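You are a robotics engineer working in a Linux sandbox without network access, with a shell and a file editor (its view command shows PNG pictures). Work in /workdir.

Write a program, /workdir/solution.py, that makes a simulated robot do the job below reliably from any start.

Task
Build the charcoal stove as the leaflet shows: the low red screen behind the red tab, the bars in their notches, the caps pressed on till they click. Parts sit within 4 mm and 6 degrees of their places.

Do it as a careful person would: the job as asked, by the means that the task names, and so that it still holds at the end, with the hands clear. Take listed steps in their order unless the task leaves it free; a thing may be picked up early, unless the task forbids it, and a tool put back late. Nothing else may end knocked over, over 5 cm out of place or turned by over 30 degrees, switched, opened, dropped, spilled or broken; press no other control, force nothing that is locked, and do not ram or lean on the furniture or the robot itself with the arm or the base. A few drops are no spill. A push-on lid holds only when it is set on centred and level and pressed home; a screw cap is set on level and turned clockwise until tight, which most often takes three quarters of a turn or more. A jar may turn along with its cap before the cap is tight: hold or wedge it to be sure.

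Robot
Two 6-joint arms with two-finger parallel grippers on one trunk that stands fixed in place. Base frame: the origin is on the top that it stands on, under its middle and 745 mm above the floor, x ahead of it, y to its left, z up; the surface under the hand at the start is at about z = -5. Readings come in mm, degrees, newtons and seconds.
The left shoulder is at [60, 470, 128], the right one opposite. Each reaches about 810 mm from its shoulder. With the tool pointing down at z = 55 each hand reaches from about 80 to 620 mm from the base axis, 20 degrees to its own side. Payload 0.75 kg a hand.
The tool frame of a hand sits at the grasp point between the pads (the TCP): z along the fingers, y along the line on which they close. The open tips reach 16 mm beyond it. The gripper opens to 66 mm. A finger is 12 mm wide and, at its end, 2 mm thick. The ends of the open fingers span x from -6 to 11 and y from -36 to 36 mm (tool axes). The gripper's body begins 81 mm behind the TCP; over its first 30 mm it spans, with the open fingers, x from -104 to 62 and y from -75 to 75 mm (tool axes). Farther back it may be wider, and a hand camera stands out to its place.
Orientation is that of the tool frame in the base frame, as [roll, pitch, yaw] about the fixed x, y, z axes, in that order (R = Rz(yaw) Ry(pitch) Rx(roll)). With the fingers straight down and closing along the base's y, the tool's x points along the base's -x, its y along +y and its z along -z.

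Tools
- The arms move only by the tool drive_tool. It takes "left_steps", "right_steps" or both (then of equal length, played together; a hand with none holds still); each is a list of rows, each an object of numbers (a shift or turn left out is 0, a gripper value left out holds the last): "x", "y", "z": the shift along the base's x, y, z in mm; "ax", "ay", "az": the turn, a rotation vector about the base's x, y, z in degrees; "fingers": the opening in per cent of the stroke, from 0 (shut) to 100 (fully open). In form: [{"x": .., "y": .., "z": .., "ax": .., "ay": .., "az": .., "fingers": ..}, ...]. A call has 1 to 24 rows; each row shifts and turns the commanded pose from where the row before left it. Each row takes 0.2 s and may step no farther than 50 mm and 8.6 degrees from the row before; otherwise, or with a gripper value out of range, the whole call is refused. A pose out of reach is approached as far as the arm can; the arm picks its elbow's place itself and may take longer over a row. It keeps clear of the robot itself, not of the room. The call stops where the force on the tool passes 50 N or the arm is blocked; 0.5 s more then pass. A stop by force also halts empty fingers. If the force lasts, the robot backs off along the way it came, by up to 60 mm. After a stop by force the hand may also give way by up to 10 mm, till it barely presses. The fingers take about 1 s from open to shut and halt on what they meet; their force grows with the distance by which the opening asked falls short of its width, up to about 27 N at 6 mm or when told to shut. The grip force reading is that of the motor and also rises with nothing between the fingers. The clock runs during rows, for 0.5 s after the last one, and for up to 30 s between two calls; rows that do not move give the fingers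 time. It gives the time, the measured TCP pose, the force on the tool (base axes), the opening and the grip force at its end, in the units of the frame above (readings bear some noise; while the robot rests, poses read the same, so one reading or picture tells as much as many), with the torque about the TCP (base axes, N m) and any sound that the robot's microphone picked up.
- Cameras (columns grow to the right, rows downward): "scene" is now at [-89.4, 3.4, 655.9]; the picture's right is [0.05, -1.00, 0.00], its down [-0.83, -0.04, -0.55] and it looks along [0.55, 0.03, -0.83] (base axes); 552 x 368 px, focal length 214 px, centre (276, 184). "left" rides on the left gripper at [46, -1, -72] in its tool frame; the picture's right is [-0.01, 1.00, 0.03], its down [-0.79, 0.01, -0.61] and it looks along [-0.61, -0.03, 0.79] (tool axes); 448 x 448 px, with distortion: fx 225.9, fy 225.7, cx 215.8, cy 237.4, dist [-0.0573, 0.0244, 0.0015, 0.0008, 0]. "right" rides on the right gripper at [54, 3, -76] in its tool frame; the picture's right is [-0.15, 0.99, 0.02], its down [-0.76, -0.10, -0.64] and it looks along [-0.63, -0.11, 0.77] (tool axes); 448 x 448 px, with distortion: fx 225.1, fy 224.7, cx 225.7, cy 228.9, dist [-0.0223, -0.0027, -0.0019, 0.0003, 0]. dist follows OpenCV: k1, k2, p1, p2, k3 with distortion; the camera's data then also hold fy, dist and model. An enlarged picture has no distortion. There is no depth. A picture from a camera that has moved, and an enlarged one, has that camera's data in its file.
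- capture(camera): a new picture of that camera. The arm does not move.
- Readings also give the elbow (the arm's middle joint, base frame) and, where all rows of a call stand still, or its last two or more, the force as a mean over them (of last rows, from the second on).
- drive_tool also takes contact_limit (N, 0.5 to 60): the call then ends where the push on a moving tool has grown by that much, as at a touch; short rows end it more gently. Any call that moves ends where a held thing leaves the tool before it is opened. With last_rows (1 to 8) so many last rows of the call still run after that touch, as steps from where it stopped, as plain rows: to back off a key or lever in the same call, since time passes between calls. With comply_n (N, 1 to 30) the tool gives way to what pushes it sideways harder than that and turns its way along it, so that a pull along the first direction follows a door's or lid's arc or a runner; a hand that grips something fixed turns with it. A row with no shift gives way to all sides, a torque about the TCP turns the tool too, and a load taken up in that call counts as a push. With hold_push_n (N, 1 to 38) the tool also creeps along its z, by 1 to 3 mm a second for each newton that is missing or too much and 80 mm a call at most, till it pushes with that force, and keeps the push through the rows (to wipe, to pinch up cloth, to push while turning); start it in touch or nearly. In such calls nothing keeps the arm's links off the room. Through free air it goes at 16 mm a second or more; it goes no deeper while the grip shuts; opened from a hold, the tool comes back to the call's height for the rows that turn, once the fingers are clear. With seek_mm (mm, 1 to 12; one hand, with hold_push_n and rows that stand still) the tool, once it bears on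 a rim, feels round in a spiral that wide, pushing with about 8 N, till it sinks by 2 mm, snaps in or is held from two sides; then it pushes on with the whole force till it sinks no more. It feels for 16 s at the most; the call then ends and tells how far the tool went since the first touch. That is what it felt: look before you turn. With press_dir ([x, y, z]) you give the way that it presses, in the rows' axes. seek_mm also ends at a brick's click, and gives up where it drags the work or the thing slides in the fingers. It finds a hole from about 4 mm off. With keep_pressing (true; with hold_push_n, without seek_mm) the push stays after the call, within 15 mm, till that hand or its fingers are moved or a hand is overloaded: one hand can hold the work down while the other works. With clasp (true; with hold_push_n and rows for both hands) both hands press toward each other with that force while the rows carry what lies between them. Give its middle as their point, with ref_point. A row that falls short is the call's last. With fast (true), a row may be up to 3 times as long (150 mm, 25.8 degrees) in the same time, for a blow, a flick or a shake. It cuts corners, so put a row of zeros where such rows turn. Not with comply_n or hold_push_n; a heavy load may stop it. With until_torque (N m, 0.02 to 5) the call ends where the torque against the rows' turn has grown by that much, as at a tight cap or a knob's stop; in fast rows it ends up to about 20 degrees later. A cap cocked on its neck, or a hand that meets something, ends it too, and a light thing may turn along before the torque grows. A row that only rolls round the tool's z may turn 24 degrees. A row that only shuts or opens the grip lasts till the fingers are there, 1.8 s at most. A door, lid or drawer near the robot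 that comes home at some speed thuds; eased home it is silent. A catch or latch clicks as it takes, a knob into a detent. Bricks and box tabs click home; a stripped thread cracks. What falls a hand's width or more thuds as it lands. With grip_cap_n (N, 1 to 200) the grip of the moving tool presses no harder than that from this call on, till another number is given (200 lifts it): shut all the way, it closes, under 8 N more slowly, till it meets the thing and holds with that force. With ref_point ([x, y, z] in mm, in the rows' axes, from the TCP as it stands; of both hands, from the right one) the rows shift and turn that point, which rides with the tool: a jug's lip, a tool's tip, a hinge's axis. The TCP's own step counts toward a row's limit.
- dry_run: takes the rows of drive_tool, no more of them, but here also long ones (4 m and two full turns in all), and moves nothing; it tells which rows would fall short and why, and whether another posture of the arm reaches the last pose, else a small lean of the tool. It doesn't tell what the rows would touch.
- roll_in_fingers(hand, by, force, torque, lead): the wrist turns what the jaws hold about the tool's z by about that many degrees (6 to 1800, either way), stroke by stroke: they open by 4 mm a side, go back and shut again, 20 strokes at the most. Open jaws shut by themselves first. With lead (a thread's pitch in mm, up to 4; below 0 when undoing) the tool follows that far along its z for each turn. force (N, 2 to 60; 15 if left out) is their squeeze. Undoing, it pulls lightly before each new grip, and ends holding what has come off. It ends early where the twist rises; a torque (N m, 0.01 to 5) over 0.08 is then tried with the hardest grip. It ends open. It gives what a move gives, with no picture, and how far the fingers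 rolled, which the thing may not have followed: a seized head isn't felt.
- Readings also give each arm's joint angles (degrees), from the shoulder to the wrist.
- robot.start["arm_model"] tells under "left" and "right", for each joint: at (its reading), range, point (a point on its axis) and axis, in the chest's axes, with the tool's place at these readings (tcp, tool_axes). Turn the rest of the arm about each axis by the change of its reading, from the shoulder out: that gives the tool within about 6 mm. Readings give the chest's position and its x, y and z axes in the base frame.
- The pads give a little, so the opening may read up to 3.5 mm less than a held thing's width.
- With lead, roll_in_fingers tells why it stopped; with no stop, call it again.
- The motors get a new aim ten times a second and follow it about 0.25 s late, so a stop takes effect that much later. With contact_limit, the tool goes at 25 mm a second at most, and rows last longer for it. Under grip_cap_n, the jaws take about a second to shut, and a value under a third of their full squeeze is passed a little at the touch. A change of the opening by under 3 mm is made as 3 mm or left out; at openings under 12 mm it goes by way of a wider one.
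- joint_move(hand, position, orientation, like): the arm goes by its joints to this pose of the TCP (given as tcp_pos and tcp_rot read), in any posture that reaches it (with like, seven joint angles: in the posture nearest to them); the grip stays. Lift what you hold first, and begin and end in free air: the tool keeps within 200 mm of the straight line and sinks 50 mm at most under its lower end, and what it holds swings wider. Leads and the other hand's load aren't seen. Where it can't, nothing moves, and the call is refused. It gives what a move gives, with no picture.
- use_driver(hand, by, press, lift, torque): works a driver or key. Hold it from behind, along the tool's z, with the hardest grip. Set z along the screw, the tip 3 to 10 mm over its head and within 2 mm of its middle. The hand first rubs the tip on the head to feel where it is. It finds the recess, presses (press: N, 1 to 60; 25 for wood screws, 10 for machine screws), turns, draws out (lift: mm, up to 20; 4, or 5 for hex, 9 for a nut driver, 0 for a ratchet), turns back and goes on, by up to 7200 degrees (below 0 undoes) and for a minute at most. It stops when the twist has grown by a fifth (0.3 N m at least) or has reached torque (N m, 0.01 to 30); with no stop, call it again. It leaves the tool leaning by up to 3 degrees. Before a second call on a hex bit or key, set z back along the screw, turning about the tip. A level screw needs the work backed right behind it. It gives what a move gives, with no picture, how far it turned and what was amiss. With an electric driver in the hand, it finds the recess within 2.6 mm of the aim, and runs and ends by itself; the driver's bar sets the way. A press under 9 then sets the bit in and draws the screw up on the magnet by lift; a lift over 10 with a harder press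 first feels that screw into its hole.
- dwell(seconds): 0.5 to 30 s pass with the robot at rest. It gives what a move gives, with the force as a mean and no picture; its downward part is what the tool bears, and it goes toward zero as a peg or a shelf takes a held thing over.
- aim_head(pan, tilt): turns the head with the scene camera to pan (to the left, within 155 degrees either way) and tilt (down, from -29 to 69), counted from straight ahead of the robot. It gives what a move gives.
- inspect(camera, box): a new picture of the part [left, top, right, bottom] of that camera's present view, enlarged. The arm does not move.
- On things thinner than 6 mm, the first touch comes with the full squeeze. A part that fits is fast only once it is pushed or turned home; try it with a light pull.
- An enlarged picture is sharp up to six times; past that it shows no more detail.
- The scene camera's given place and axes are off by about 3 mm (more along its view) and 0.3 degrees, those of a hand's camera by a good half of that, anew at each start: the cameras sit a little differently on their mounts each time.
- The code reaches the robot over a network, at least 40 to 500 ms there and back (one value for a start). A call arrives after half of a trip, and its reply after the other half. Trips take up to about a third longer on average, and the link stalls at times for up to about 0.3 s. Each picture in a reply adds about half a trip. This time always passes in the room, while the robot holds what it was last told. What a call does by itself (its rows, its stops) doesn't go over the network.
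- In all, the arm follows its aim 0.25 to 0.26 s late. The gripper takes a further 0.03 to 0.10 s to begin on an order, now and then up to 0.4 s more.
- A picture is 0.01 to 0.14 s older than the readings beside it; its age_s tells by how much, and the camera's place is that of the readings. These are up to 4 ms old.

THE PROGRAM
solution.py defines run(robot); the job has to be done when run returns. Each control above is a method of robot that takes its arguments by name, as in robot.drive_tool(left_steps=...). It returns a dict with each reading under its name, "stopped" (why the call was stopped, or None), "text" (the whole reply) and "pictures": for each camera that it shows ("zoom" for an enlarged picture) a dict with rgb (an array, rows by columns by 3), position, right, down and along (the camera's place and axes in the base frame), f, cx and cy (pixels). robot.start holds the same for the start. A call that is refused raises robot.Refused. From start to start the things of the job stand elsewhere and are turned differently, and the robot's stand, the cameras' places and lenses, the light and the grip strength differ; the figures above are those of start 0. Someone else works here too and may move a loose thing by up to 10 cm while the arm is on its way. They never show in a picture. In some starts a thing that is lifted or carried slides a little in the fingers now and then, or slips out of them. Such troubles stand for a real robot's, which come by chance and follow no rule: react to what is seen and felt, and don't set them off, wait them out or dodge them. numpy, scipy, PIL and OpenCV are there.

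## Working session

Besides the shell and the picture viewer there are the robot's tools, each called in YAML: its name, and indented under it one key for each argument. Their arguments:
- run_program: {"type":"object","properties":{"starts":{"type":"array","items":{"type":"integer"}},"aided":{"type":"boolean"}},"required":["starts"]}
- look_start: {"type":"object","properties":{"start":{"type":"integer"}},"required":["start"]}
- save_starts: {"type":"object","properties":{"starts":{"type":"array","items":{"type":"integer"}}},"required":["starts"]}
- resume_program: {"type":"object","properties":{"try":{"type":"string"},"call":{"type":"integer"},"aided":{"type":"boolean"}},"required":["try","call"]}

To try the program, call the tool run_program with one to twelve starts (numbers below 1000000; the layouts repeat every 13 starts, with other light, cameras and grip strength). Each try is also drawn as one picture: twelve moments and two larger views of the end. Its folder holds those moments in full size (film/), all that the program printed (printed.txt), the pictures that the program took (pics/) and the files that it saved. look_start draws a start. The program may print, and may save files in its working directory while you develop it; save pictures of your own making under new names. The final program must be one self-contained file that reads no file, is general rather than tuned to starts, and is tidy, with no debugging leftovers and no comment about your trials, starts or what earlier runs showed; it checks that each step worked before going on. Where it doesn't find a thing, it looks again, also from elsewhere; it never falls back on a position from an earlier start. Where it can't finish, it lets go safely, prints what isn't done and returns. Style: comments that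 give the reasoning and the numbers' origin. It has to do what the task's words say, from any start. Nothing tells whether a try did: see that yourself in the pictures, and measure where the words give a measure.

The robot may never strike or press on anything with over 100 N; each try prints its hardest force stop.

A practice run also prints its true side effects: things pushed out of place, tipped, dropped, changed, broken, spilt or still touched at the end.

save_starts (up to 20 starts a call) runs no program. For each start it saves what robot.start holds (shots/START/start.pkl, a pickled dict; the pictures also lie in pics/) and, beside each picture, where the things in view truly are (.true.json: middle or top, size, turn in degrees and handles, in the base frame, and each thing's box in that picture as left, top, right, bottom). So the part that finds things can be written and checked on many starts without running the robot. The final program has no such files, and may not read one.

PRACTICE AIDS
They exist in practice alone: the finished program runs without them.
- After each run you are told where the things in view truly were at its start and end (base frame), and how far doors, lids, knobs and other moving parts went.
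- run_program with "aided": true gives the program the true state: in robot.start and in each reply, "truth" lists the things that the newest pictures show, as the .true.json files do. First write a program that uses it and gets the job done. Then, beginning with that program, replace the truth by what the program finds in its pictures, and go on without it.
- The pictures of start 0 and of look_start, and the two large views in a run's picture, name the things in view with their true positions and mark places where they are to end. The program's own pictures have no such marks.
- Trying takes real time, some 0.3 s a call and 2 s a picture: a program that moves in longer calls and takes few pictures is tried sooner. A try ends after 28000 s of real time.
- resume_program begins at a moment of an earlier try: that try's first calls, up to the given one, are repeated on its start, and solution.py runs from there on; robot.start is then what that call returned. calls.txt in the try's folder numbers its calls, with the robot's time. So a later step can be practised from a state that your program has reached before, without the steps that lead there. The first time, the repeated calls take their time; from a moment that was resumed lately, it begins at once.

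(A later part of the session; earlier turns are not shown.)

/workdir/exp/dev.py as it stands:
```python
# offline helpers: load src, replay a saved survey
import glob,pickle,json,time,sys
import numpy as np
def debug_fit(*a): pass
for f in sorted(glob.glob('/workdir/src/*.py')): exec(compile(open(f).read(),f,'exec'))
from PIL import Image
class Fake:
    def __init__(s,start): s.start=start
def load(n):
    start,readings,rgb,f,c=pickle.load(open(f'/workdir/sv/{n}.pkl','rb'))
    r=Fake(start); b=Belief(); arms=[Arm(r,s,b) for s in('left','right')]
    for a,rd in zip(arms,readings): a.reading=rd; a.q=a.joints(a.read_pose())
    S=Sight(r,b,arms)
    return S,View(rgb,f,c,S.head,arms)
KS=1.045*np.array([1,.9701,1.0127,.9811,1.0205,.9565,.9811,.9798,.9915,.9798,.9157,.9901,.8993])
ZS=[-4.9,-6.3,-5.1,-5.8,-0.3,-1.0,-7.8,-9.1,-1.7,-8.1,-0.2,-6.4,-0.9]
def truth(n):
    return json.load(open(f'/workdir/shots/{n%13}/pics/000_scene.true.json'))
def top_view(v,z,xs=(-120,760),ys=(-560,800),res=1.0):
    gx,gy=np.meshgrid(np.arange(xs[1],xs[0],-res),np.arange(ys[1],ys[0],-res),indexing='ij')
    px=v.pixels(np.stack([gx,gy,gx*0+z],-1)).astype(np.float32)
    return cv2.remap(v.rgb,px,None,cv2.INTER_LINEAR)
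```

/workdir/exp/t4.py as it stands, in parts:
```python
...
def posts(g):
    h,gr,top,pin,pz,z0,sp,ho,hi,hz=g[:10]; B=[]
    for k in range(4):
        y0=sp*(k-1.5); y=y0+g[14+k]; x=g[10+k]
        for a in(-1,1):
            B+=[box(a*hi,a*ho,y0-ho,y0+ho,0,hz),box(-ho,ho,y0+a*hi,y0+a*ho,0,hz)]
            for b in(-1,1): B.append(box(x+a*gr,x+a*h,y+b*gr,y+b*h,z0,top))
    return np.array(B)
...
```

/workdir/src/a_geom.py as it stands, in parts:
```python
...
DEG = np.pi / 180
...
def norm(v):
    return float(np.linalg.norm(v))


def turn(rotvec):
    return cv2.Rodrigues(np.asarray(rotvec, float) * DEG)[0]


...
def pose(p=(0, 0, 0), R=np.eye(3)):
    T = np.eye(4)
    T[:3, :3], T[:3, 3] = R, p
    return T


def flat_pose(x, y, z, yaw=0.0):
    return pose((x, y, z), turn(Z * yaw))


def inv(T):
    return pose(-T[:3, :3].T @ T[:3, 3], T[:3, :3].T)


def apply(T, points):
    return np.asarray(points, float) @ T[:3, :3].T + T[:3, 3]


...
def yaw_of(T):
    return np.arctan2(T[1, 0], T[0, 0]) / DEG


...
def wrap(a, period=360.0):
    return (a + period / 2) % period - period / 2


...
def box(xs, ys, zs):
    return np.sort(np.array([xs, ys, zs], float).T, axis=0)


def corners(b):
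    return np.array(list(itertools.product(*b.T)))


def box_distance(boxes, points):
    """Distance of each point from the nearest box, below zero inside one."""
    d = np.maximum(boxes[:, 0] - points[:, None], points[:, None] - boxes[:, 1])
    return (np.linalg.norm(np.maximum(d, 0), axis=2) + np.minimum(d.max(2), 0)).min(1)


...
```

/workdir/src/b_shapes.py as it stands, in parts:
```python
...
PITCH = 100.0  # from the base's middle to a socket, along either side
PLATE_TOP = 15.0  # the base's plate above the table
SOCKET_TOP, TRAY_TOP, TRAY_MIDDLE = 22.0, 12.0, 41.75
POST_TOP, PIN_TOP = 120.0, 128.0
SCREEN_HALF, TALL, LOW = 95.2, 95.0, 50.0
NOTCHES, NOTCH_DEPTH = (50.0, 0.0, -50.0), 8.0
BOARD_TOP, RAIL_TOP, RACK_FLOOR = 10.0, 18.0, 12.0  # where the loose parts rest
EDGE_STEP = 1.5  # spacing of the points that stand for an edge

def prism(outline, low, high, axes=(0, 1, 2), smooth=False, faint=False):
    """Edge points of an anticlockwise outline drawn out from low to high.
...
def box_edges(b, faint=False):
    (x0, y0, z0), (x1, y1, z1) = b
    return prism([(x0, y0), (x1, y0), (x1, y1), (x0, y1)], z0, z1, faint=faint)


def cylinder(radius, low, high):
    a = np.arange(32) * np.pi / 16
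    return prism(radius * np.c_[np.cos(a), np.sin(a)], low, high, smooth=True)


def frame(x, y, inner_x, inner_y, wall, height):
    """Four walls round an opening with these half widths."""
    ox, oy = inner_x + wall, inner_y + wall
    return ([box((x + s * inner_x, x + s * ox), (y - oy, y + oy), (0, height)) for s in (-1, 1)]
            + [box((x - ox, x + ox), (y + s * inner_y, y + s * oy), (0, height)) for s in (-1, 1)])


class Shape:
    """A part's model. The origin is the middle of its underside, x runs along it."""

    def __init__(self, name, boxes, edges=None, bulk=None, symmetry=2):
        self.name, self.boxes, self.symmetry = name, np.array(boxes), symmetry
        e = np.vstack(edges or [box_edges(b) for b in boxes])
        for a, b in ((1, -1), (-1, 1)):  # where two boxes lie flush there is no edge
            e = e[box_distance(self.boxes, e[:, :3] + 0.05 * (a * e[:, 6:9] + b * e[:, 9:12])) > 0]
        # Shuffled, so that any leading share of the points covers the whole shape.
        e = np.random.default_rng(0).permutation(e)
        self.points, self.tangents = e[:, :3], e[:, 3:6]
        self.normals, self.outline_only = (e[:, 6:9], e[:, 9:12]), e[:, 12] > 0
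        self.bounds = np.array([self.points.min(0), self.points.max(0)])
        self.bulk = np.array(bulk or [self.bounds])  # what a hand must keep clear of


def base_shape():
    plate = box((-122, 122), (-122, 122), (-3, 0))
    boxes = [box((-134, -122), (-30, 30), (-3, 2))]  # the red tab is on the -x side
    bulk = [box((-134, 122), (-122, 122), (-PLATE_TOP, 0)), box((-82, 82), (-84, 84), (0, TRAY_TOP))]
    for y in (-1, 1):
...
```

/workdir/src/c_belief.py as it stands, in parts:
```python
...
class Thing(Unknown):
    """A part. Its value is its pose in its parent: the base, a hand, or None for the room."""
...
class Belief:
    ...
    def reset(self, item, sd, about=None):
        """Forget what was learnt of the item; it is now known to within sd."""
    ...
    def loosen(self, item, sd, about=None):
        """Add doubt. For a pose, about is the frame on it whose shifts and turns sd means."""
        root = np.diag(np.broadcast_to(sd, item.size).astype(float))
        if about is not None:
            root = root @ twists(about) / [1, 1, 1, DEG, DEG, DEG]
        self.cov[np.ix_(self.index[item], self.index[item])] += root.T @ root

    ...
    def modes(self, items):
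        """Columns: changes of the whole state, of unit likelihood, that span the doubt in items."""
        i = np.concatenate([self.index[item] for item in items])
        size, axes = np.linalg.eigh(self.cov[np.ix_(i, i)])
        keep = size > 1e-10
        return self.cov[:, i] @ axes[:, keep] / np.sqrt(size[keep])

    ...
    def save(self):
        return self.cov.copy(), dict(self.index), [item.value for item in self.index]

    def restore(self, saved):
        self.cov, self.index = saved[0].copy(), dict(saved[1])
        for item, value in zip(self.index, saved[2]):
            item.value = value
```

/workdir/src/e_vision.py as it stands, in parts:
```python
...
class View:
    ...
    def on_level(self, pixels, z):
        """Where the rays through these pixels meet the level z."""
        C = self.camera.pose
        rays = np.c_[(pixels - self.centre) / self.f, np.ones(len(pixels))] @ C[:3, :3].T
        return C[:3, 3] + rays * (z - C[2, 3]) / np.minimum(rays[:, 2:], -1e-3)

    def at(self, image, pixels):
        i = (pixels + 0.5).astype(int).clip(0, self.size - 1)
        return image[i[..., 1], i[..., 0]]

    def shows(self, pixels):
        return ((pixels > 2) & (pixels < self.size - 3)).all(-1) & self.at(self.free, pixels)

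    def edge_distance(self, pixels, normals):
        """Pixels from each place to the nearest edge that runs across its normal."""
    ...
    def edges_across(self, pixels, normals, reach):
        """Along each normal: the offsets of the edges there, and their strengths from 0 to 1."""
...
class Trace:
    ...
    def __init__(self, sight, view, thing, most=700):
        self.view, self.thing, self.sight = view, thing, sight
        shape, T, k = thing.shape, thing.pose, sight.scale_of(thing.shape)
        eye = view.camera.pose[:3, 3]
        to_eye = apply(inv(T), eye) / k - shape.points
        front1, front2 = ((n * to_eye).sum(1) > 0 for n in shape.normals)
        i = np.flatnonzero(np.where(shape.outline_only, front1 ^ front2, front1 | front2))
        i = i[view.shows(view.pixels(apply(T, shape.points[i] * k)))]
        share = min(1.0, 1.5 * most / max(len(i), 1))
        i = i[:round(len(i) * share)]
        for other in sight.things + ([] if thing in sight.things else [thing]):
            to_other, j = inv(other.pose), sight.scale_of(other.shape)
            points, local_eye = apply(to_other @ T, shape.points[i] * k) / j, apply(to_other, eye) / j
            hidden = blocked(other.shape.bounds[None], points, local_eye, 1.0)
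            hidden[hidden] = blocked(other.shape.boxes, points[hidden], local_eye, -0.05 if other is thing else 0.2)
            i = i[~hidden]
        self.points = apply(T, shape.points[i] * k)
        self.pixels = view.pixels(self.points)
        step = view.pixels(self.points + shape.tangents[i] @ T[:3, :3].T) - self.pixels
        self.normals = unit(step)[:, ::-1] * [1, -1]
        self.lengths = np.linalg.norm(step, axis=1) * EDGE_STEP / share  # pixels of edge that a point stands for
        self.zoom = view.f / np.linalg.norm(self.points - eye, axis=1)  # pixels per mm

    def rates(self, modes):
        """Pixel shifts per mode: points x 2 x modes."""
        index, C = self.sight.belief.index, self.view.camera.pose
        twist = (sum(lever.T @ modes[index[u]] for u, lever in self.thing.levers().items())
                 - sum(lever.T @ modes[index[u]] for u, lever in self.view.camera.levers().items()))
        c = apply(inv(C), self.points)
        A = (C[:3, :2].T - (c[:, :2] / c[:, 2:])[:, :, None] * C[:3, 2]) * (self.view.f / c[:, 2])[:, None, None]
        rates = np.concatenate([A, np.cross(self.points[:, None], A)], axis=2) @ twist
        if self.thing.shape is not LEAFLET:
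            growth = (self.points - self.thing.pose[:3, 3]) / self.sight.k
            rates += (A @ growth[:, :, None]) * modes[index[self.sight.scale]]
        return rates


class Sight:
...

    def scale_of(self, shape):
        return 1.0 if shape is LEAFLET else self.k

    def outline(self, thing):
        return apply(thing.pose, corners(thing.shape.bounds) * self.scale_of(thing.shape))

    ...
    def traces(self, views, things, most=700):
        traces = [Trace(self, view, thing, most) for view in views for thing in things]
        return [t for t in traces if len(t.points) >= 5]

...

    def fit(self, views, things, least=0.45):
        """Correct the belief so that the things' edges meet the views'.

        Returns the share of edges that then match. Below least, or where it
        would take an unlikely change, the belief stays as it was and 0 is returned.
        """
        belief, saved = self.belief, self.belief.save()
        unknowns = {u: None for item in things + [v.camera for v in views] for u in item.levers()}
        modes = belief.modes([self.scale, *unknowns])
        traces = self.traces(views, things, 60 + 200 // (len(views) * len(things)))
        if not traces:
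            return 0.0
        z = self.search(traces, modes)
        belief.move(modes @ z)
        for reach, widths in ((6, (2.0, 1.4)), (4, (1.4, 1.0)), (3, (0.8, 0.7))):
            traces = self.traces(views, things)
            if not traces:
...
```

View /tmp/m1.png

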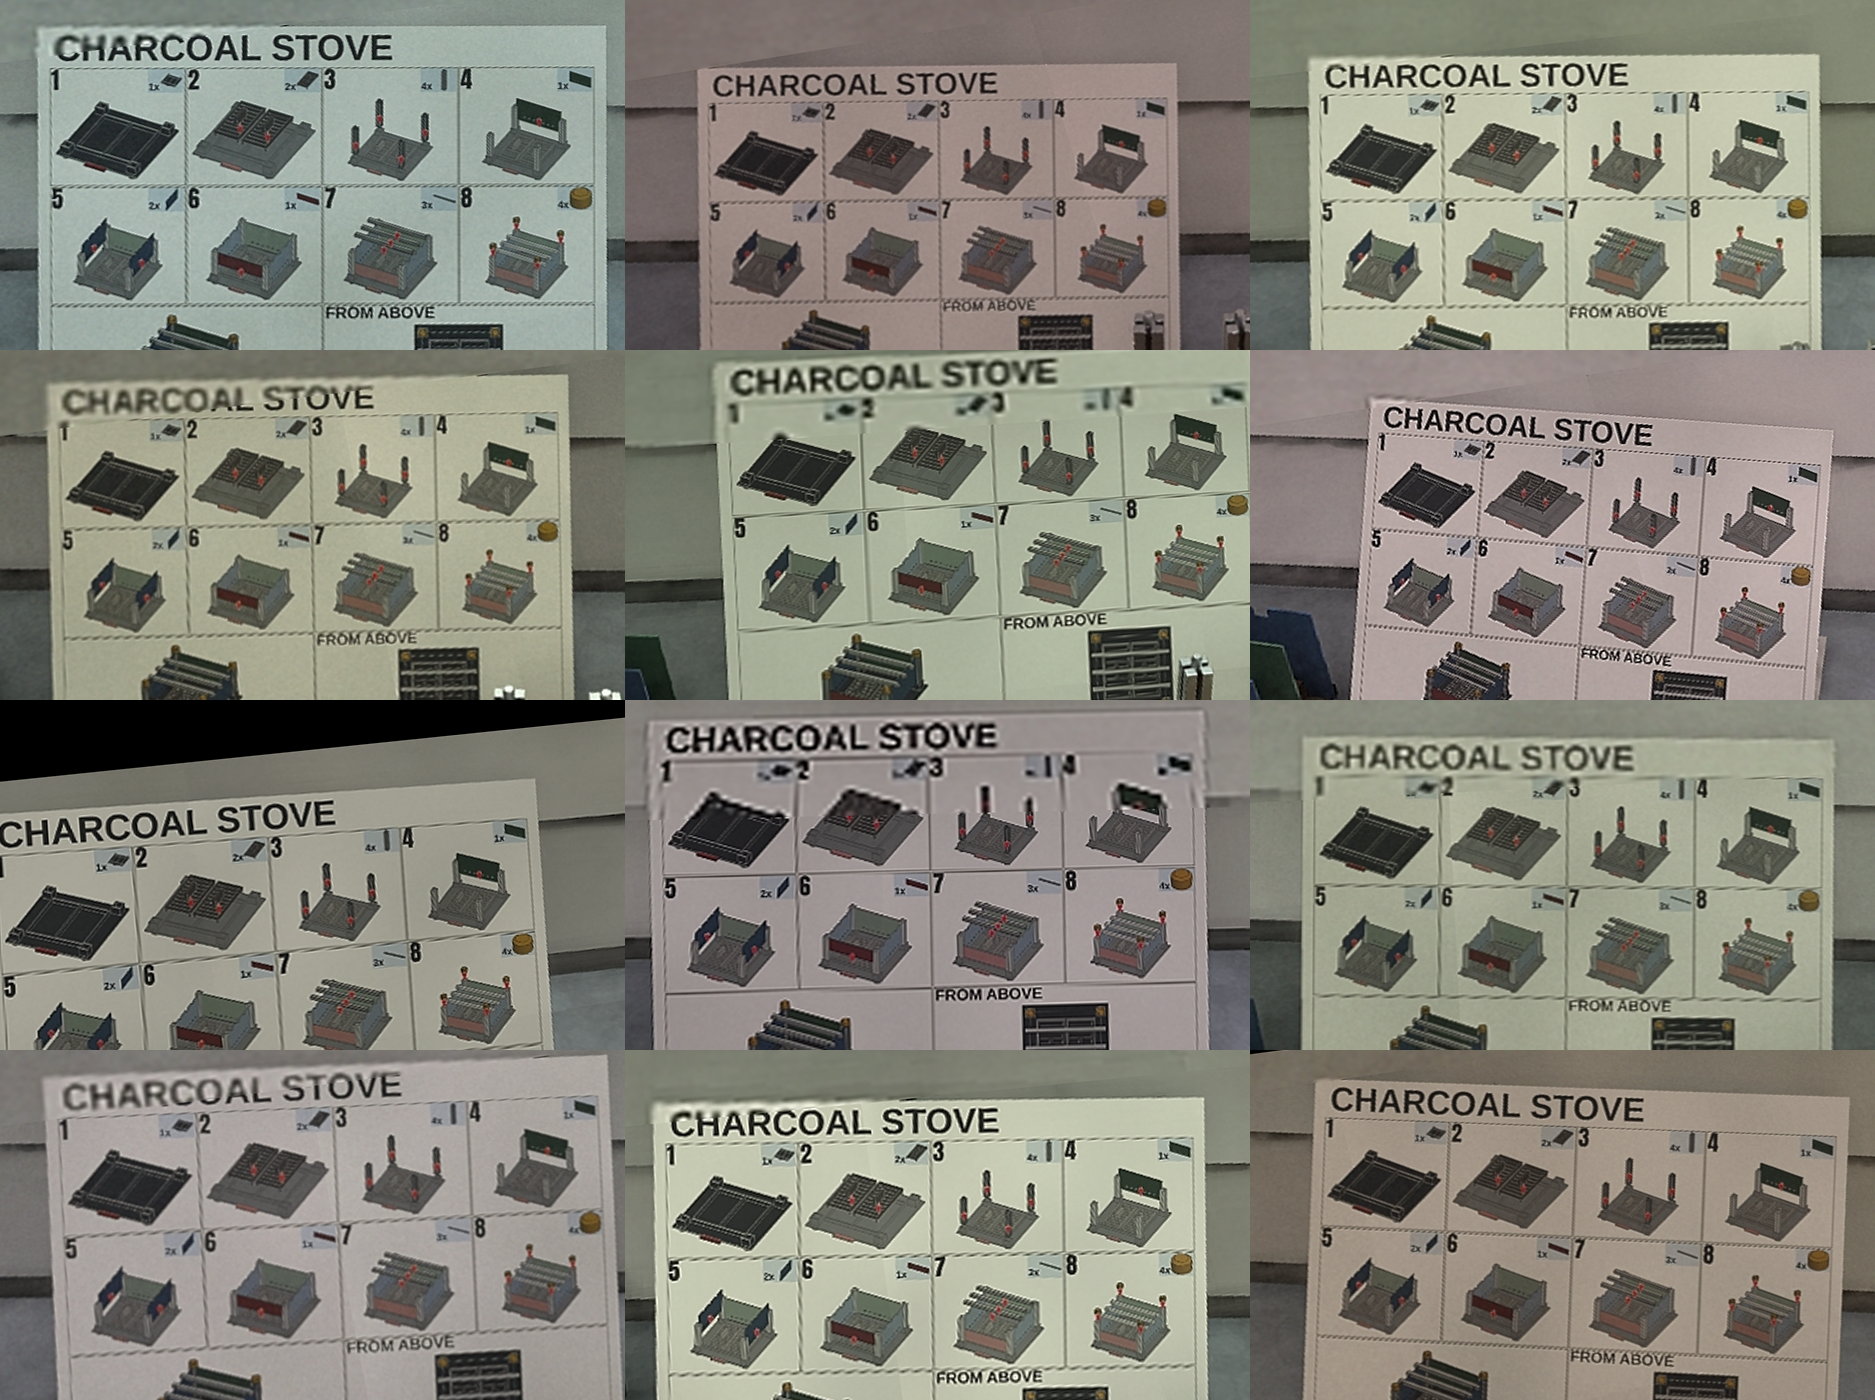

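```bash
cd /workdir && python3 - <<'EOF'
import re
p='src/b_shapes.py'; s=open(p).read()
a=s.index('class Shape:'); 
s=s[:a]+'''def spots(xs, ys, zs):
    return np.array(list(itertools.product(xs, ys, zs)), float)


class Shape:
    """A part's model. The origin is the middle of its underside, x runs along it.

    Its paint tells, by colour, some spots that show that colour from above.
    """

    def __init__(self, name, boxes, paint, edges=None, bulk=None, symmetry=2):
        self.name, self.boxes, self.paint, self.symmetry = name, np.array(boxes), paint, symmetry
        e = np.vstack(edges or [box_edges(b) for b in boxes])
        for a, b in ((1, -1), (-1, 1)):  # where two boxes lie flush there is no edge
            e = e[box_distance(self.boxes, e[:, :3] + 0.05 * (a * e[:, 6:9] + b * e[:, 9:12])) > 0]
        # Shuffled, so that any leading share of the points covers the whole shape.
        e = np.random.default_rng(0).permutation(e)
        self.points, self.tangents = e[:, :3], e[:, 3:6]
        self.normals, self.outline_only = (e[:, 6:9], e[:, 9:12]), e[:, 12] > 0
        self.bounds = np.array([self.points.min(0), self.points.max(0)])
        self.bulk = np.array(bulk or [self.bounds])  # what a hand must keep clear of


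def base_shape():
    """The base's origin is on top of its plate; the red tab is on its -x side."""
    plate = box((-122, 122), (-122, 122), (-3, 0))
    boxes = [box((-134, -122), (-30, 30), (-3, 2))]
    bulk = [box((-134, 122), (-122, 122), (-PLATE_TOP, 0)), box((-82, 82), (-84, 84), (0, TRAY_TOP))]
    for y in (-1, 1):
        boxes += frame(0, y * TRAY_MIDDLE, 78.75, 38.75, 3, TRAY_TOP)
        for x in (-1, 1):
            walls = frame(x * PITCH, y * PITCH, 10.35, 10.35, 2.95, SOCKET_TOP)
            boxes += walls
            bulk.append(np.array([walls[0][0], walls[1][1]]))
    paint = {"red": spots([-128], [0, -20, 20], [2]), "plain": spots([-100, 0, 100], [-60, 60], [0])}
    return Shape("base", boxes + [plate], paint, [box_edges(b) for b in boxes] + [box_edges(plate, True)], bulk, 1)


def board_shape():
    """The board on which posts, caps and bars wait; its origin is under the middle of the row of posts."""
    boxes = [box((-265, 31), (-130, 130), (0, BOARD_TOP))]
    boxes += [box((-253, -125), (y - 6, y + 6), (BOARD_TOP, RAIL_TOP)) for y in (-70, 70)]
    holders = [b + BOARD_TOP * Z for y in HOLDERS for b in frame(0, y, 11.3, 11.3, 4.7, 14)]
    bulk = boxes + [box((-16, 16), (y - 16, y + 16), (0, BOARD_TOP + 14)) for y in HOLDERS]
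    paint = {"brown": spots([-40, -100, -250], [0, -115, -60, 60, 115], [BOARD_TOP])}
    return Shape("board", boxes + holders, paint, bulk=bulk, symmetry=1)


def grate_shape():
    handle = box((-27, 27), (-6, 6), (18, 38))
    rails = [box((-77.5, 77.5), (s * 31.5, s * 37.5), (12, 18)) for s in (-1, 1)]
    rungs = [box((x - 3, x + 3), (-31.5, 31.5), (12, 18)) for x in np.linspace(-74.5, 74.5, 10)]
    paint = {"dark": spots([0, -72, -41, 41, 72], [0, -32, 32], [18])}
    return Shape("grate", [handle] + rails + rungs, paint, bulk=[handle, box((-77.5, 77.5), (-37.5, 37.5), (0, 18))])


def post_shape():
    ribs = [box((x * 1.85, x * 10), (y * 1.85, y * 10), (0, POST_TOP)) for x in (-1, 1) for y in (-1, 1)]
    core = [box((-4, 4), (-4, 4), (0, POST_TOP)), box((-2.8, 2.8), (-2.8, 2.8), (POST_TOP, PIN_TOP))]
    pin = cylinder(4, POST_TOP, PIN_TOP - 1.5)
    pin = pin[pin[:, 12] > 0]  # of the polished pin only the sides show
    bulk = [box((-10, 10), (-10, 10), (0, POST_TOP)), box((-4, 4), (-4, 4), (0, PIN_TOP))]
    return Shape("post", ribs + core, {"any": spots([0], [0], [60, 10, 110])}, [box_edges(b) for b in ribs] + [pin], bulk, 4)


def screen_shape(name, colour, height, notches=()):
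    h, floor = SCREEN_HALF, height - NOTCH_DEPTH
    outline = [(-h, height), (-h, 4), (4 - h, 0), (h - 4, 0), (h, 4), (h, height)]
    for x in notches:
        outline += [(x + 9.3, height), (x + 6.8, height - 2.5), (x + 6.8, floor),
                    (x - 6.8, floor), (x - 6.8, height - 2.5), (x - 9.3, height)]
    ends = [h] + [x + d for x in notches for d in (9.3, -9.3)] + [-h]
    boxes = [box((4 - h, h - 4), (-1, 1), (0, floor)), box((-h, h), (-1, 1), (4, floor))]
    boxes += [box(ends[i:i + 2], (-1, 1), (4, height)) for i in range(0, len(ends), 2)]
    paint = {colour: spots([25, -87, -70, -25, 70, 87], [0], [height - 7, height - 16])}
    return Shape(name, boxes, paint, [prism(outline, -1, 1, axes=(0, 2, 1))])


def cap_shape():
    boxes = [box((-a, a), (-b, b), (0, 13)) for a, b in ((12, 4.9), (9.1, 9.1), (4.9, 12))]
    bulk = [box((-a, a), (-b, b), (0, 15)) for a, b in ((13, 6), (10.5, 10.5), (6, 13))]
    paint = {"gold": spots([0, -6, 6], [0, -6, 6], [14])}
    return Shape("cap", boxes + [box((-5, 5), (-5, 5), (0, 15.5))], paint, [cylinder(13, 0, 13)], bulk, 360)


BASE, BOARD, GRATE, POST, CAP = base_shape(), board_shape(), grate_shape(), post_shape(), cap_shape()
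TALL_SCREEN = screen_shape("tall screen", "green", TALL)
NOTCHED_SCREEN = screen_shape("notched screen", "blue", TALL, NOTCHES)
LOW_SCREEN = screen_shape("low screen", "red", LOW)
SCREENS = (TALL_SCREEN, NOTCHED_SCREEN, LOW_SCREEN)
BAR = Shape("bar", [box((-115, 115), (-6, 6), (0, 12))], {"light": spots([0, -108, -72, -36, 36, 72, 108], [0], [12])})
# An A3 sheet that leans back; its bulk includes the prop behind it.
LEAFLET = Shape("leaflet", [box((0, 0.5), (-210, 210), (0, 297))], {"light": spots([0], [0, -195, 195], [20, 280])},
                bulk=[box((-4, 90), (-214, 214), (0, 301))], symmetry=1)


'''
s=s.replace("EDGE_STEP = 1.5","HOLDERS = (93.0, 31.0, -31.0, -93.0)  # the posts' places across their board\nEDGE_STEP = 1.5")
open(p,'w').write(s)

p='src/e_vision.py'; s=open(p).read()
s=s.replace("shape, T, k = thing.shape, thing.pose, sight.scale_of(thing.shape)","shape, T, k = thing.shape, thing.pose, sight.k")
s=s.replace("""            to_other, j = inv(other.pose), sight.scale_of(other.shape)
            points, local_eye = apply(to_other @ T, shape.points[i] * k) / j, apply(to_other, eye) / j
""","""            to_other = inv(other.pose)
            points, local_eye = apply(to_other @ T, shape.points[i] * k) / k, apply(to_other, eye) / k
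""")
s=s.replace("""        if self.thing.shape is not LEAFLET:
            growth = (self.points - self.thing.pose[:3, 3]) / self.sight.k
            rates += (A @ growth[:, :, None]) * modes[index[self.sight.scale]]
        return rates
""","""        growth = (self.points - self.thing.pose[:3, 3]) / self.sight.k
        return rates + (A @ growth[:, :, None]) * modes[index[self.sight.scale]]
""")
s=s.replace("""    def scale_of(self, shape):
        return 1.0 if shape is LEAFLET else self.k

""","").replace("self.scale_of(thing.shape)","self.k")
s=s.replace("def fit(self, views, things, least=0.45):","def fit(self, views, things, least=0.45, only=None):")
s=s.replace("modes = belief.modes([self.scale, *unknowns])","modes = belief.modes(only or [self.scale, *unknowns])")
open(p,'w').write(s)
EOF
cat > src/f_find.py <<'EOF'
# ----------------------------------------------------------------------------
# Finding parts whose places are not known at all
# ----------------------------------------------------------------------------
WORKTOP = box((-100, 700), (-520, 760), (0, 130))  # where parts are looked for


class Finder:
    """Searches one view: colour proposes places, the model's edges decide."""

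    def __init__(self, sight, view, table):
        self.sight, self.view, self.table = sight, view, table
        smooth = cv2.GaussianBlur(view.log, (0, 0), 1.2)
        light = smooth.mean(2)
        tint = smooth - light[..., None]
        # The table is grey and fills most of the middle: it gives white balance and exposure.
        middle = view.pixels(spots(range(0, 500, 10), range(-300, 500, 10), [0]))
        middle = middle[view.shows(middle)]
        tint, light = tint - np.median(view.at(tint, middle), 0), light - np.percentile(view.at(light, middle), 70)
        r, g, b = np.moveaxis(tint, 2, 0)
        hue, strength = np.arctan2(np.sqrt(3) * (g - b), 2 * r - g - b) / DEG, np.linalg.norm(tint, axis=2)
        self.masks = {name: (abs(wrap(hue - centre)) < width) & (strength > least) for name, centre, width, least in (
            ("red", 4, 17, 0.33), ("gold", 50, 14, 0.36), ("brown", 30, 18, 0.16),
            ("green", 125, 40, 0.06), ("blue", -148, 32, 0.1))}
        self.masks.update(plain=strength < 0.17, dark=(strength < 0.2) & (light < -0.3),
                          light=(strength < 0.2) & (light > -0.4), any=view.free)

    def proposals(self, shape, rest, k, yaws, area):
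        """Scores and poses, best first, for the shape resting so on the table."""
        view, rest = self.view, self.table.pose @ rest
        paint = {colour: points * k @ rest[:3, :3].T for colour, points in shape.paint.items()}
        colour, (anchor, *_) = next(iter(paint.items()))
        stride = 3 if norm(shape.bounds[1]) < 200 or shape is BASE else 5
        seeds = view.on_level(np.argwhere(self.masks[colour][::stride, ::stride])[:, ::-1] * stride, rest[2, 3] + anchor[2])
        seeds = seeds[((seeds > area[0]) & (seeds < area[1]))[:, :2].all(1)]
        found = []
        for yaw in yaws:
            R = turn(Z * yaw)
            places = seeds - R @ anchor
            for colour, points in paint.items():
                places = places[view.at(self.masks[colour], view.pixels(places[:, None] + points @ R.T)).mean(1) > 0.78]
            # Places within one square of 100 mm show nearly the same edges.
            squares = np.unique(places[:, :2] // 100 @ [1, 100], return_inverse=True)[1]
            for group in (places[squares == i] for i in set(squares)):
                T = pose(group.mean(0), R @ rest[:3, :3])
                i = shape.facing(apply(inv(T), view.camera.pose[:3, 3]) / k, 500)
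                if shape in SCREENS:  # in the rack they hide each other's lower parts
                    i = i[shape.points[i, 2] > shape.bounds[1, 2] - 35]
                points = apply(T, shape.points[i[:120]] * k)
                step = view.pixels(points + shape.tangents[i[:120]] @ T[:3, :3].T) - view.pixels(points)
                for n, keep in ((25, 60), (120, 4)):
                    pixels = view.pixels(group[:, None] + points[:n] - T[:3, 3])
                    score = (1 / (1 + (view.edge_distance(pixels, step[:n, ::-1] * [1, -1]) / 3) ** 2)).mean(1)
                    best = np.argsort(-score)[:keep]
                    group, score = group[best], score[best]
                found += [(s, pose(p, T[:3, :3])) for s, p in zip(score, group)]
        return sorted(found, key=lambda f: -f[0])
EOF
python3 - <<'EOF'
p='/workdir/src/b_shapes.py'; s=open(p).read()
s=s.replace('''  # what a hand must keep clear of
''','''  # what a hand must keep clear of

    def facing(self, eye, among=None):
        """Which edge points face an eye at this place."""
        front1, front2 = ((n[:among] * (eye - self.points[:among])).sum(1) > 0 for n in self.normals)
        return np.flatnonzero(np.where(self.outline_only[:among], front1 ^ front2, front1 | front2))
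''')
open(p,'w').write(s)
p='/workdir/src/e_vision.py'; s=open(p).read()
s=s.replace('''        to_eye = apply(inv(T), eye) / k - shape.points
        front1, front2 = ((n * to_eye).sum(1) > 0 for n in shape.normals)
        i = np.flatnonzero(np.where(shape.outline_only, front1 ^ front2, front1 | front2))
''','''        i = shape.facing(apply(inv(T), eye) / k)
''')
open(p,'w').write(s)
EOF
cat > /tmp/a.py <<'EOF'
exec(open('/workdir/exp/dev.py').read())
np.set_printoptions(precision=2,suppress=True,linewidth=200)
def nms(f,n,r=20):
    o=[]
    for s,T in f:
        if all(norm(T[:3,3]-U[:3,3])>r for _,U in o): o.append((s,T))
        if len(o)==n: break
    return ' '.join(f"[{s:.2f} {T[0,3]:.0f},{T[1,3]:.0f},{yaw_of(T):.0f}]" for s,T in o)
for n in (0,4,12):
    S,v=load(n); k=KS[n]; tb=Thing(None,flat_pose(0,0,-5)); F=Finder(S,v,tb)
    for sh,rest,yaws,c in ((BASE,flat_pose(0,0,15),np.arange(-180,180,2),2),(BOARD,pose(),np.arange(-60,60,2),2),(GRATE,pose(),np.arange(0,180,4),3),(CAP,flat_pose(0,0,10),[0],6),(BAR,flat_pose(0,0,18),np.arange(0,180,2),5),(LOW_SCREEN,flat_pose(0,0,12),np.arange(0,180,3),2),(TALL_SCREEN,flat_pose(0,0,12),np.arange(0,180,3),2),(NOTCHED_SCREEN,flat_pose(0,0,12),np.arange(0,180,3),3),(LEAFLET,pose(R=turn(Y*30)),np.arange(-30,30,2),2)):
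        t=time.time(); f=F.proposals(sh,rest,k,yaws,WORKTOP); print(n,sh.name,round(time.time()-t,1),nms(f,c))
EOF
python3 /tmp/a.py
```

```text
0 base 0.6 [0.83 347,80,-2] [0.52 346,342,-180]
0 board 0.4 [0.67 365,-267,-10] [0.52 377,-240,-4]
0 grate 2.5 [0.82 314,449,148] [0.78 304,308,172] [0.73 284,310,172]
0 cap 0.0 [0.93 307,-175,0] [0.83 289,-286,0] [0.82 291,-240,0] [0.81 252,-295,0] [0.48 282,-451,0]
0 bar 8.2 [0.91 219,-237,80] [0.91 614,203,10] [0.90 649,-275,166] [0.90 166,-226,76] [0.90 618,-266,166]
0 low screen 0.0 [0.85 470,370,87] [0.61 468,344,81]
0 tall screen 0.4 [0.92 548,368,87] [0.90 293,719,63]
0 notched screen 0.1 [0.88 588,364,87] [0.82 504,370,87] [0.60 461,341,78]
0 leaflet 1.8 [0.78 512,-23,-2] [0.66 400,-430,-4]
4 base 0.4 [0.78 380,243,0] [0.48 371,223,-12]
4 board 0.4 [0.61 463,-75,-4] [0.51 470,-108,-12]
4 grate 2.4 [0.74 235,626,8] [0.74 368,503,92] [0.69 369,482,92]
4 cap 0.0 [0.91 377,-169,0] [0.91 400,8,0] [0.90 362,-45,0] [0.88 372,-122,0] [0.69 323,-482,0] [0.68 311,-396,0]
4 bar 8.0 [0.92 689,-23,178] [0.89 260,-40,90] [0.88 299,-79,90] [0.87 663,-23,178] [0.87 535,264,92]
4 low screen 0.0 [0.93 486,583,72] [0.71 493,605,72]
4 tall screen 0.1 [0.91 561,556,72] [0.78 239,732,66]
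4 notched screen 0.0 [0.84 600,544,72] [0.82 522,575,72] [0.63 578,517,66]
4 leaflet 1.6 [0.63 258,-130,0] [0.62 542,174,2]
12 base 0.4 [0.78 393,98,-8] [0.48 386,76,-20]
12 board 0.3 [0.68 432,-181,-4] [0.54 429,-157,2]
12 grate 2.4 [0.84 261,304,164] [0.77 269,459,116] [0.65 550,-152,172]
12 cap 0.0 [0.90 337,-273,0] [0.89 360,-189,0] [0.82 381,-127,0] [0.80 368,-89,0] [0.67 300,-486,0]
12 bar 8.7 [0.92 653,177,6] [0.92 678,180,6] [0.92 647,-285,164] [0.91 671,-292,164] [0.90 257,-175,80]
12 low screen 0.0 [0.88 437,466,84] [0.49 422,441,69]
12 tall screen 0.4 [0.91 540,450,84] [0.89 298,676,60]
12 notched screen 0.0 [0.82 502,452,84] [0.82 469,461,84] [0.63 487,421,66]
12 leaflet 1.6 [0.78 543,-20,-6] [0.69 541,-40,-4]
```

```bash
cd /workdir && cat >> src/f_find.py <<'EOF'

    def find(self, shape, rests, area=WORKTOP, yaws=None, scales=None, least=0.55):
        """The best match for a part that rests on the table in one of these ways, or None.

        With scales, the kit's scale is sought too.
        """
        sight, belief = self.sight, self.sight.belief
        if yaws is None:  # a step moves the part's ends by about 5 mm
            yaws = np.arange(0, 360 / shape.symmetry, min(10, 300 / abs(shape.bounds[:, :2]).max()))
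        found = [(score, T, k) for k in scales or [sight.k] for rest in rests
                 for score, T in self.proposals(shape, rest, k, yaws, area)[:150]]
        tried, best, before = [], (0, None, None), belief.save()
        for _, T, k in sorted(found, key=lambda f: -f[0]):
            if len(tried) < 4 and all(norm(T[:3, 3] - p) > 9 for p in tried):
                tried.append(T[:3, 3])
                sight.scale.value = np.array([k])
                thing = belief.reset(Thing(shape, inv(self.table.pose) @ T, self.table), 0.1)
                belief.loosen(thing, [4, 4, 0.3, 0, 0, 0 if shape is CAP else 3], about=pose(R=T[:3, :3].T))
                quality = sight.fit([self.view], [thing], least, only=None if scales else [thing])
                if quality > best[0]:
                    best = quality, thing, belief.save()
                belief.restore(before)
        if best[1]:
            belief.restore(best[2])
            self.adopt(best[1])
            best[1].quality = best[0]  #DBG
        return best[1]

    def adopt(self, thing):
        """From now on the thing is known, and its pixels propose nothing else."""
        if thing not in self.sight.things:
            self.sight.things.append(thing)
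        if thing.shape is not BOARD:
            covered = np.zeros(self.view.free.shape, np.uint8)
            for b in thing.shape.boxes:
                pixels = self.view.pixels(apply(thing.pose, corners(b) * self.sight.k))
                cv2.fillConvexPoly(covered, cv2.convexHull(pixels.round().astype(np.int32)), 1)
            self.masks = {colour: mask & (covered == 0) for colour, mask in self.masks.items()}


EOF
cat > exp/dbg.py <<'EOF'
def overlay(sight,view,things,scale=1):
    im=cv2.resize(view.rgb,None,fx=scale,fy=scale,interpolation=cv2.INTER_CUBIC) if scale!=1 else view.rgb.copy()
    im=(255*(im/255.)**.7).astype(np.uint8)
    for t in sight.traces([view],things,1500):
        o,s=view.edges_across(t.pixels,t.normals,4)
        ok=((s*(abs(o)<np.clip(.4*t.zoom,1.1,2.5)[:,None])).max(1)>.2)&(view.edge_distance(t.pixels,t.normals)<3.5)
        for p,g in zip(((t.pixels+.5)*scale).astype(int),ok):
            im[p[1],p[0]]=(0,255,0) if g else (255,0,255)
    return im
EOF
cat > /tmp/a.py <<'EOF'
exec(open('/workdir/exp/dev.py').read()); exec(open('/workdir/exp/dbg.py').read())
np.set_printoptions(precision=1,suppress=True,linewidth=200)
def around(p,r): return np.array([p-r,p+r])
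for n in map(int,sys.argv[1:]):
    t0=time.time()
    S,v=load(n); b=S.belief; tb=b.reset(Thing(None,flat_pose(0,0,-5)),[0,0,5,0,0,0]); F=Finder(S,v,tb)
    base=F.find(BASE,[flat_pose(0,0,PLATE_TOP)],scales=[.93,1,1.07],least=.4); k=S.k
    lf=F.find(LEAFLET,[pose(R=turn(Y*30))],around(apply(base.pose,[200,0,0]),np.array([100,200,0])),np.arange(-30,30,2),least=.3)
    bo=F.find(BOARD,[pose()],yaws=np.arange(-60,60,2),least=.25)
    out=[]
    for y in HOLDERS:
        p=b.reset(Thing(POST,bo.value@flat_pose(0,y*k,BOARD_TOP*k),tb),[2.5,2.5,.3,.3,.3,3]); p.quality=S.fit([v],[p],.3,only=[p]); F.adopt(p); out.append(p)
    A=around(apply(bo.pose,[-150*k,0,0]),np.array([130,150,0]))
    out+=[F.find(CAP,[flat_pose(0,0,BOARD_TOP*k)],A) for _ in range(4)]
    out+=[F.find(BAR,[flat_pose(0,0,RAIL_TOP*k)],around(apply(bo.pose,[-190*k,0,0]),80)) for _ in range(3)]
    lo=F.find(LOW_SCREEN,[flat_pose(0,0,RACK_FLOOR*k)],least=.4); out.append(lo)
    for sh in (NOTCHED_SCREEN,NOTCHED_SCREEN,TALL_SCREEN): out.append(F.find(sh,[flat_pose(0,0,RACK_FLOOR*k)],around(lo.pose[:3,3],150),yaw_of(lo.pose)+np.arange(-6,7,2),least=.3))
    out+=[F.find(GRATE,[pose()]) for _ in range(2)]
    print(n,f"{time.time()-t0:.0f}s k {k:.3f}/{KS[n]:.3f} z {tb.pose[2,3]:.1f}/{ZS[n]} base",base.pose[:2,3],round(yaw_of(base.pose)),f"q {base.quality:.2f} leaf {lf and lf.quality or 0:.2f} board {bo.quality:.2f}")
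    tr=truth(n)['things']; s=''
    for p in out:
        if p is None: s+=' NONE'; continue
        c=apply(p.pose,p.shape.bounds.mean(0)*k); e=min(norm(c[:2]-t['centre'][:2]) for t in tr if t['name'].endswith(p.shape.name))
        s+=f" {p.shape.name[:2]}{e:.0f}/{p.quality:.2f}"
    print('   ',s)
    Image.fromarray(overlay(S,v,S.things)).save(f'/tmp/o{n}.png')
EOF
(python3 /tmp/a.py 0 1 2 3 4 5 6 > /tmp/1.txt 2>&1 &  python3 /tmp/a.py 7 8 9 10 11 12 > /tmp/2.txt 2>&1; wait; cat /tmp/1.txt /tmp/2.txt)
```

```text
0 15s k 1.040/1.045 z -0.0/-4.9 base [342.3  84.5] -2 q 0.88 leaf 0.72 board 0.75
     po13/0.89 po12/0.91 po12/0.95 po12/0.91 ca11/1.00 ca10/0.98 ca11/0.95 ca49/0.89 ba10/0.95 ba9/0.95 ba9/0.94 lo14/0.87 no17/0.87 no20/0.85 NONE gr12/0.94 gr13/0.88
1 15s k 1.003/1.014 z -0.5/-6.3 base [348.   94.4] 3 q 0.91 leaf 0.81 board 0.78
     po10/0.94 po10/0.88 po10/0.93 po10/0.89 ca64/1.00 ca8/1.00 ca8/0.98 ca8/0.91 ba7/0.95 ba5/0.88 ba6/0.88 lo15/0.85 no18/0.72 no20/0.83 ta63/0.50 gr9/0.94 gr13/0.92
2 17s k 1.042/1.058 z 0.8/-5.1 base [359.  242.5] 1 q 0.84 leaf 0.61 board 0.80
     po12/0.96 po11/0.88 po10/0.91 po10/0.86 ca9/0.98 ca9/0.97 ca8/0.89 ca64/0.87 ba6/0.97 ba6/0.97 ba7/0.97 lo16/0.91 no20/0.92 no21/0.93 ta21/0.99 gr13/0.91 gr17/0.88
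3 14s k 1.024/1.025 z -3.5/-5.8 base [348.9 108.6] 2 q 0.87 leaf 0.55 board 0.73
     po11/0.93 po11/0.84 po10/0.85 po10/0.86 ca64/0.99 ca8/0.99 ca9/0.97 ca8/0.91 ba7/0.96 ba8/0.96 ba9/0.96 lo9/0.84 no12/0.85 no13/0.85 NONE gr9/0.94 gr9/0.91
4 14s k 1.063/1.066 z 0.7/-0.3 base [370.4 234.5] -1 q 0.87 leaf 0.59 board 0.73
     po6/0.95 po7/0.93 po6/0.93 po6/0.90 ca5/0.99 ca6/0.99 ca52/0.93 ca5/0.94 ba5/0.98 ba6/0.96 ba6/0.96 lo11/0.87 no14/0.75 no13/0.69 ta62/0.46 gr11/0.90 gr10/0.90
5 16s k 1.020/1.000 z -10.4/-1.0 base [385.8  91.6] 5 q 0.83 leaf 0.66 board 0.74
     po15/0.85 po16/0.92 po16/0.91 po17/0.87 ca16/1.00 ca15/0.99 ca61/0.98 ca16/0.95 ba13/0.96 ba12/0.96 ba15/0.95 lo16/0.92 no14/0.88 no15/0.92 ta15/0.94 gr10/0.91 gr8/0.91
6 10s k 1.007/1.025 z 0.7/-7.8 base [369.4 158.4] -7 q 0.82 leaf 0.67 board 0.77
     po13/0.98 po13/0.95 po13/0.96 po13/0.92 ca10/0.99 ca74/0.99 ca10/0.98 ca10/0.96 ba7/0.98 ba8/0.97 ba7/0.97 lo18/0.88 no23/0.83 no25/0.85 NONE gr14/0.95 gr18/0.93
7 15s k 1.033/1.024 z -6.9/-9.1 base [296.9  91.3] 15 q 0.79 leaf 0.73 board 0.74
     po1/0.85 po1/0.93 po1/0.94 po2/0.89 ca2/0.94 ca1/0.92 ca52/0.89 ca7/0.79 ba2/0.96 ba2/0.96 ba2/0.95 lo5/0.82 no1/0.64 no2/0.62 ta4/0.78 gr2/0.95 gr2/0.95
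8 17s k 1.038/1.036 z -4.9/-1.7 base [370.8  89.2] 1 q 0.85 leaf 0.75 board 0.78
     po11/0.97 po11/0.81 po10/0.84 po11/0.95 ca12/0.98 ca11/0.98 ca114/0.94 ca12/0.94 ba11/0.98 ba11/0.97 ba10/0.97 lo15/0.95 no14/0.91 no15/0.88 NONE gr13/0.92 gr15/0.89
9 14s k 1.015/1.024 z 0.3/-8.1 base [361.9  27.4] 0 q 0.89 leaf 0.71 board 0.74
     po14/0.96 po14/0.90 po14/0.91 po14/0.85 ca54/0.99 ca12/0.99 ca12/0.98 ca12/0.97 ba11/0.97 ba11/0.94 ba11/0.93 lo12/0.85 no16/0.76 no18/0.84 NONE gr10/0.94 gr11/0.92
10 14s k 0.967/0.957 z -5.0/-0.2 base [374.5 175.3] 0 q 0.86 leaf 0.76 board 0.73
     po2/0.83 po3/0.92 po4/0.82 po4/0.91 ca72/0.97 ca4/0.97 ca5/0.96 ca4/0.96 ba4/0.96 ba4/0.95 ba4/0.94 lo3/0.83 no2/0.76 no2/0.77 ta58/0.49 gr0/0.88 gr2/0.87
11 15s k 1.026/1.035 z -0.9/-6.4 base [335.2  86.5] 0 q 0.91 leaf 0.92 board 0.73
     po11/0.89 po10/0.94 po11/0.92 po11/0.90 ca8/0.99 ca41/0.99 ca8/0.97 ca8/0.96 ba7/0.96 ba7/0.97 ba7/0.95 lo8/0.91 no11/0.94 no11/0.94 ta13/0.99 gr7/0.96 gr3/0.91
12 15s k 0.949/0.940 z -7.4/-0.9 base [399.5  94.4] -7 q 0.88 leaf 0.79 board 0.76
     po6/0.91 po6/0.93 po7/0.83 po7/0.92 ca85/0.99 ca8/0.98 ca7/0.95 ca8/0.95 ba7/0.98 ba7/0.97 ba6/0.95 lo10/0.89 no7/0.81 no7/0.85 ta8/0.90 gr8/0.89 gr8/0.88
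```

```bash
cd /workdir && python3 - <<'EOF'
p='src/f_find.py'; s=open(p).read()
s=s[:s.index('    def adopt(')]+'''    def taken(self, shape, T):
        """Whether a part there would overlap a like one that is known already."""
        points = apply(T, np.vstack(list(shape.paint.values())) * self.sight.k)
        return any(box_distance(shape.bounds[None] * self.sight.k, apply(inv(other.pose), points)).min() < 6
                   for other in self.sight.things if other.shape is shape)


'''
s=s.replace("for p in tried):","for p in tried) and not self.taken(shape, T):").replace("if quality > best[0]:","if quality > best[0] and not self.taken(shape, thing.pose):").replace("self.adopt(best[1])","sight.things.append(best[1])").replace("[:150]]","[:600]]")
open(p,'w').write(s)
EOF
sed -i 's/F.adopt(p)/S.things.append(p)/' /tmp/a.py
(python3 /tmp/a.py 0 1 2 3 4 5 6 > /tmp/1.txt 2>&1 &  python3 /tmp/a.py 7 8 9 10 11 12 > /tmp/2.txt 2>&1; wait; cat /tmp/1.txt /tmp/2.txt | grep -v base | cut -c45-)
```

```text
 ca11/1.00 ca10/0.98 ca11/0.95 ca49/0.89 ba10/0.95 ba9/0.95 ba9/0.94 lo14/0.87 no17/0.87 no20/0.85 ta18/0.94 gr12/0.94 gr13/0.88
 ca64/1.00 ca8/1.00 ca8/0.98 ca8/0.91 ba7/0.95 ba5/0.88 ba6/0.88 lo15/0.85 no18/0.72 no20/0.83 ta18/0.84 gr9/0.94 gr13/0.92
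 ca9/0.98 ca9/0.97 ca8/0.89 ca64/0.87 ba6/0.97 ba6/0.97 ba7/0.97 lo16/0.91 no20/0.92 no21/0.93 ta21/0.99 gr13/0.91 gr17/0.88
 ca64/0.99 ca8/0.99 ca9/0.97 ca8/0.91 ba7/0.96 ba8/0.96 ba9/0.96 lo9/0.84 no12/0.85 no13/0.85 ta13/0.91 gr9/0.94 gr9/0.91
/0.99 ca6/0.99 ca52/0.95 ca6/0.93 ba5/0.98 ba6/0.96 ba6/0.96 lo11/0.87 no14/0.75 no13/0.69 ta15/0.87 gr11/0.90 gr10/0.90
 ca16/1.00 ca15/0.99 ca61/0.98 ca16/0.94 ba13/0.96 ba12/0.95 ba15/0.95 lo16/0.92 no14/0.88 no15/0.91 ta15/0.94 gr10/0.91 gr8/0.90
 ca10/0.99 ca74/0.99 ca10/0.98 ca10/0.96 ba7/0.98 ba8/0.97 ba7/0.97 lo18/0.88 no23/0.83 no25/0.84 ta24/0.98 gr14/0.95 gr18/0.93
/0.94 ca1/0.92 ca52/0.89 ca7/0.79 ba2/0.96 ba2/0.96 ba2/0.95 lo6/0.84 no1/0.64 no2/0.62 ta4/0.78 gr2/0.95 gr2/0.94
 ca12/0.98 ca11/0.98 ca114/0.94 ca12/0.94 ba11/0.98 ba11/0.97 ba10/0.97 lo15/0.95 no14/0.91 no15/0.88 ta15/0.99 gr13/0.92 gr15/0.89
 ca54/0.99 ca12/0.99 ca12/0.98 ca12/0.97 ba11/0.97 ba11/0.94 ba10/0.93 lo12/0.85 no16/0.76 no18/0.84 ta17/0.94 gr10/0.94 gr11/0.92
2/0.97 ca4/0.97 ca5/0.96 ca4/0.96 ba4/0.96 ba4/0.95 ba4/0.94 lo3/0.83 no2/0.76 no2/0.77 ta3/0.82 gr0/0.88 gr2/0.87
 ca8/0.99 ca41/0.99 ca8/0.97 ca8/0.95 ba7/0.96 ba7/0.95 ba7/0.97 lo7/0.91 no11/0.94 no11/0.94 ta13/0.98 gr7/0.95 gr3/0.91
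5/0.99 ca8/0.98 ca7/0.95 ca8/0.95 ba7/0.98 ba7/0.97 ba6/0.95 lo10/0.89 no7/0.81 no7/0.85 ta8/0.90 gr8/0.89 gr8/0.88
```

```bash
cd /workdir && python3 -c "
from PIL import Image
im=Image.open('/tmp/o1.png').crop((520,200,1380,860)); im.resize((1720,1320),Image.NEAREST).save('/tmp/m1.png')"
```

```text
(no output)
```

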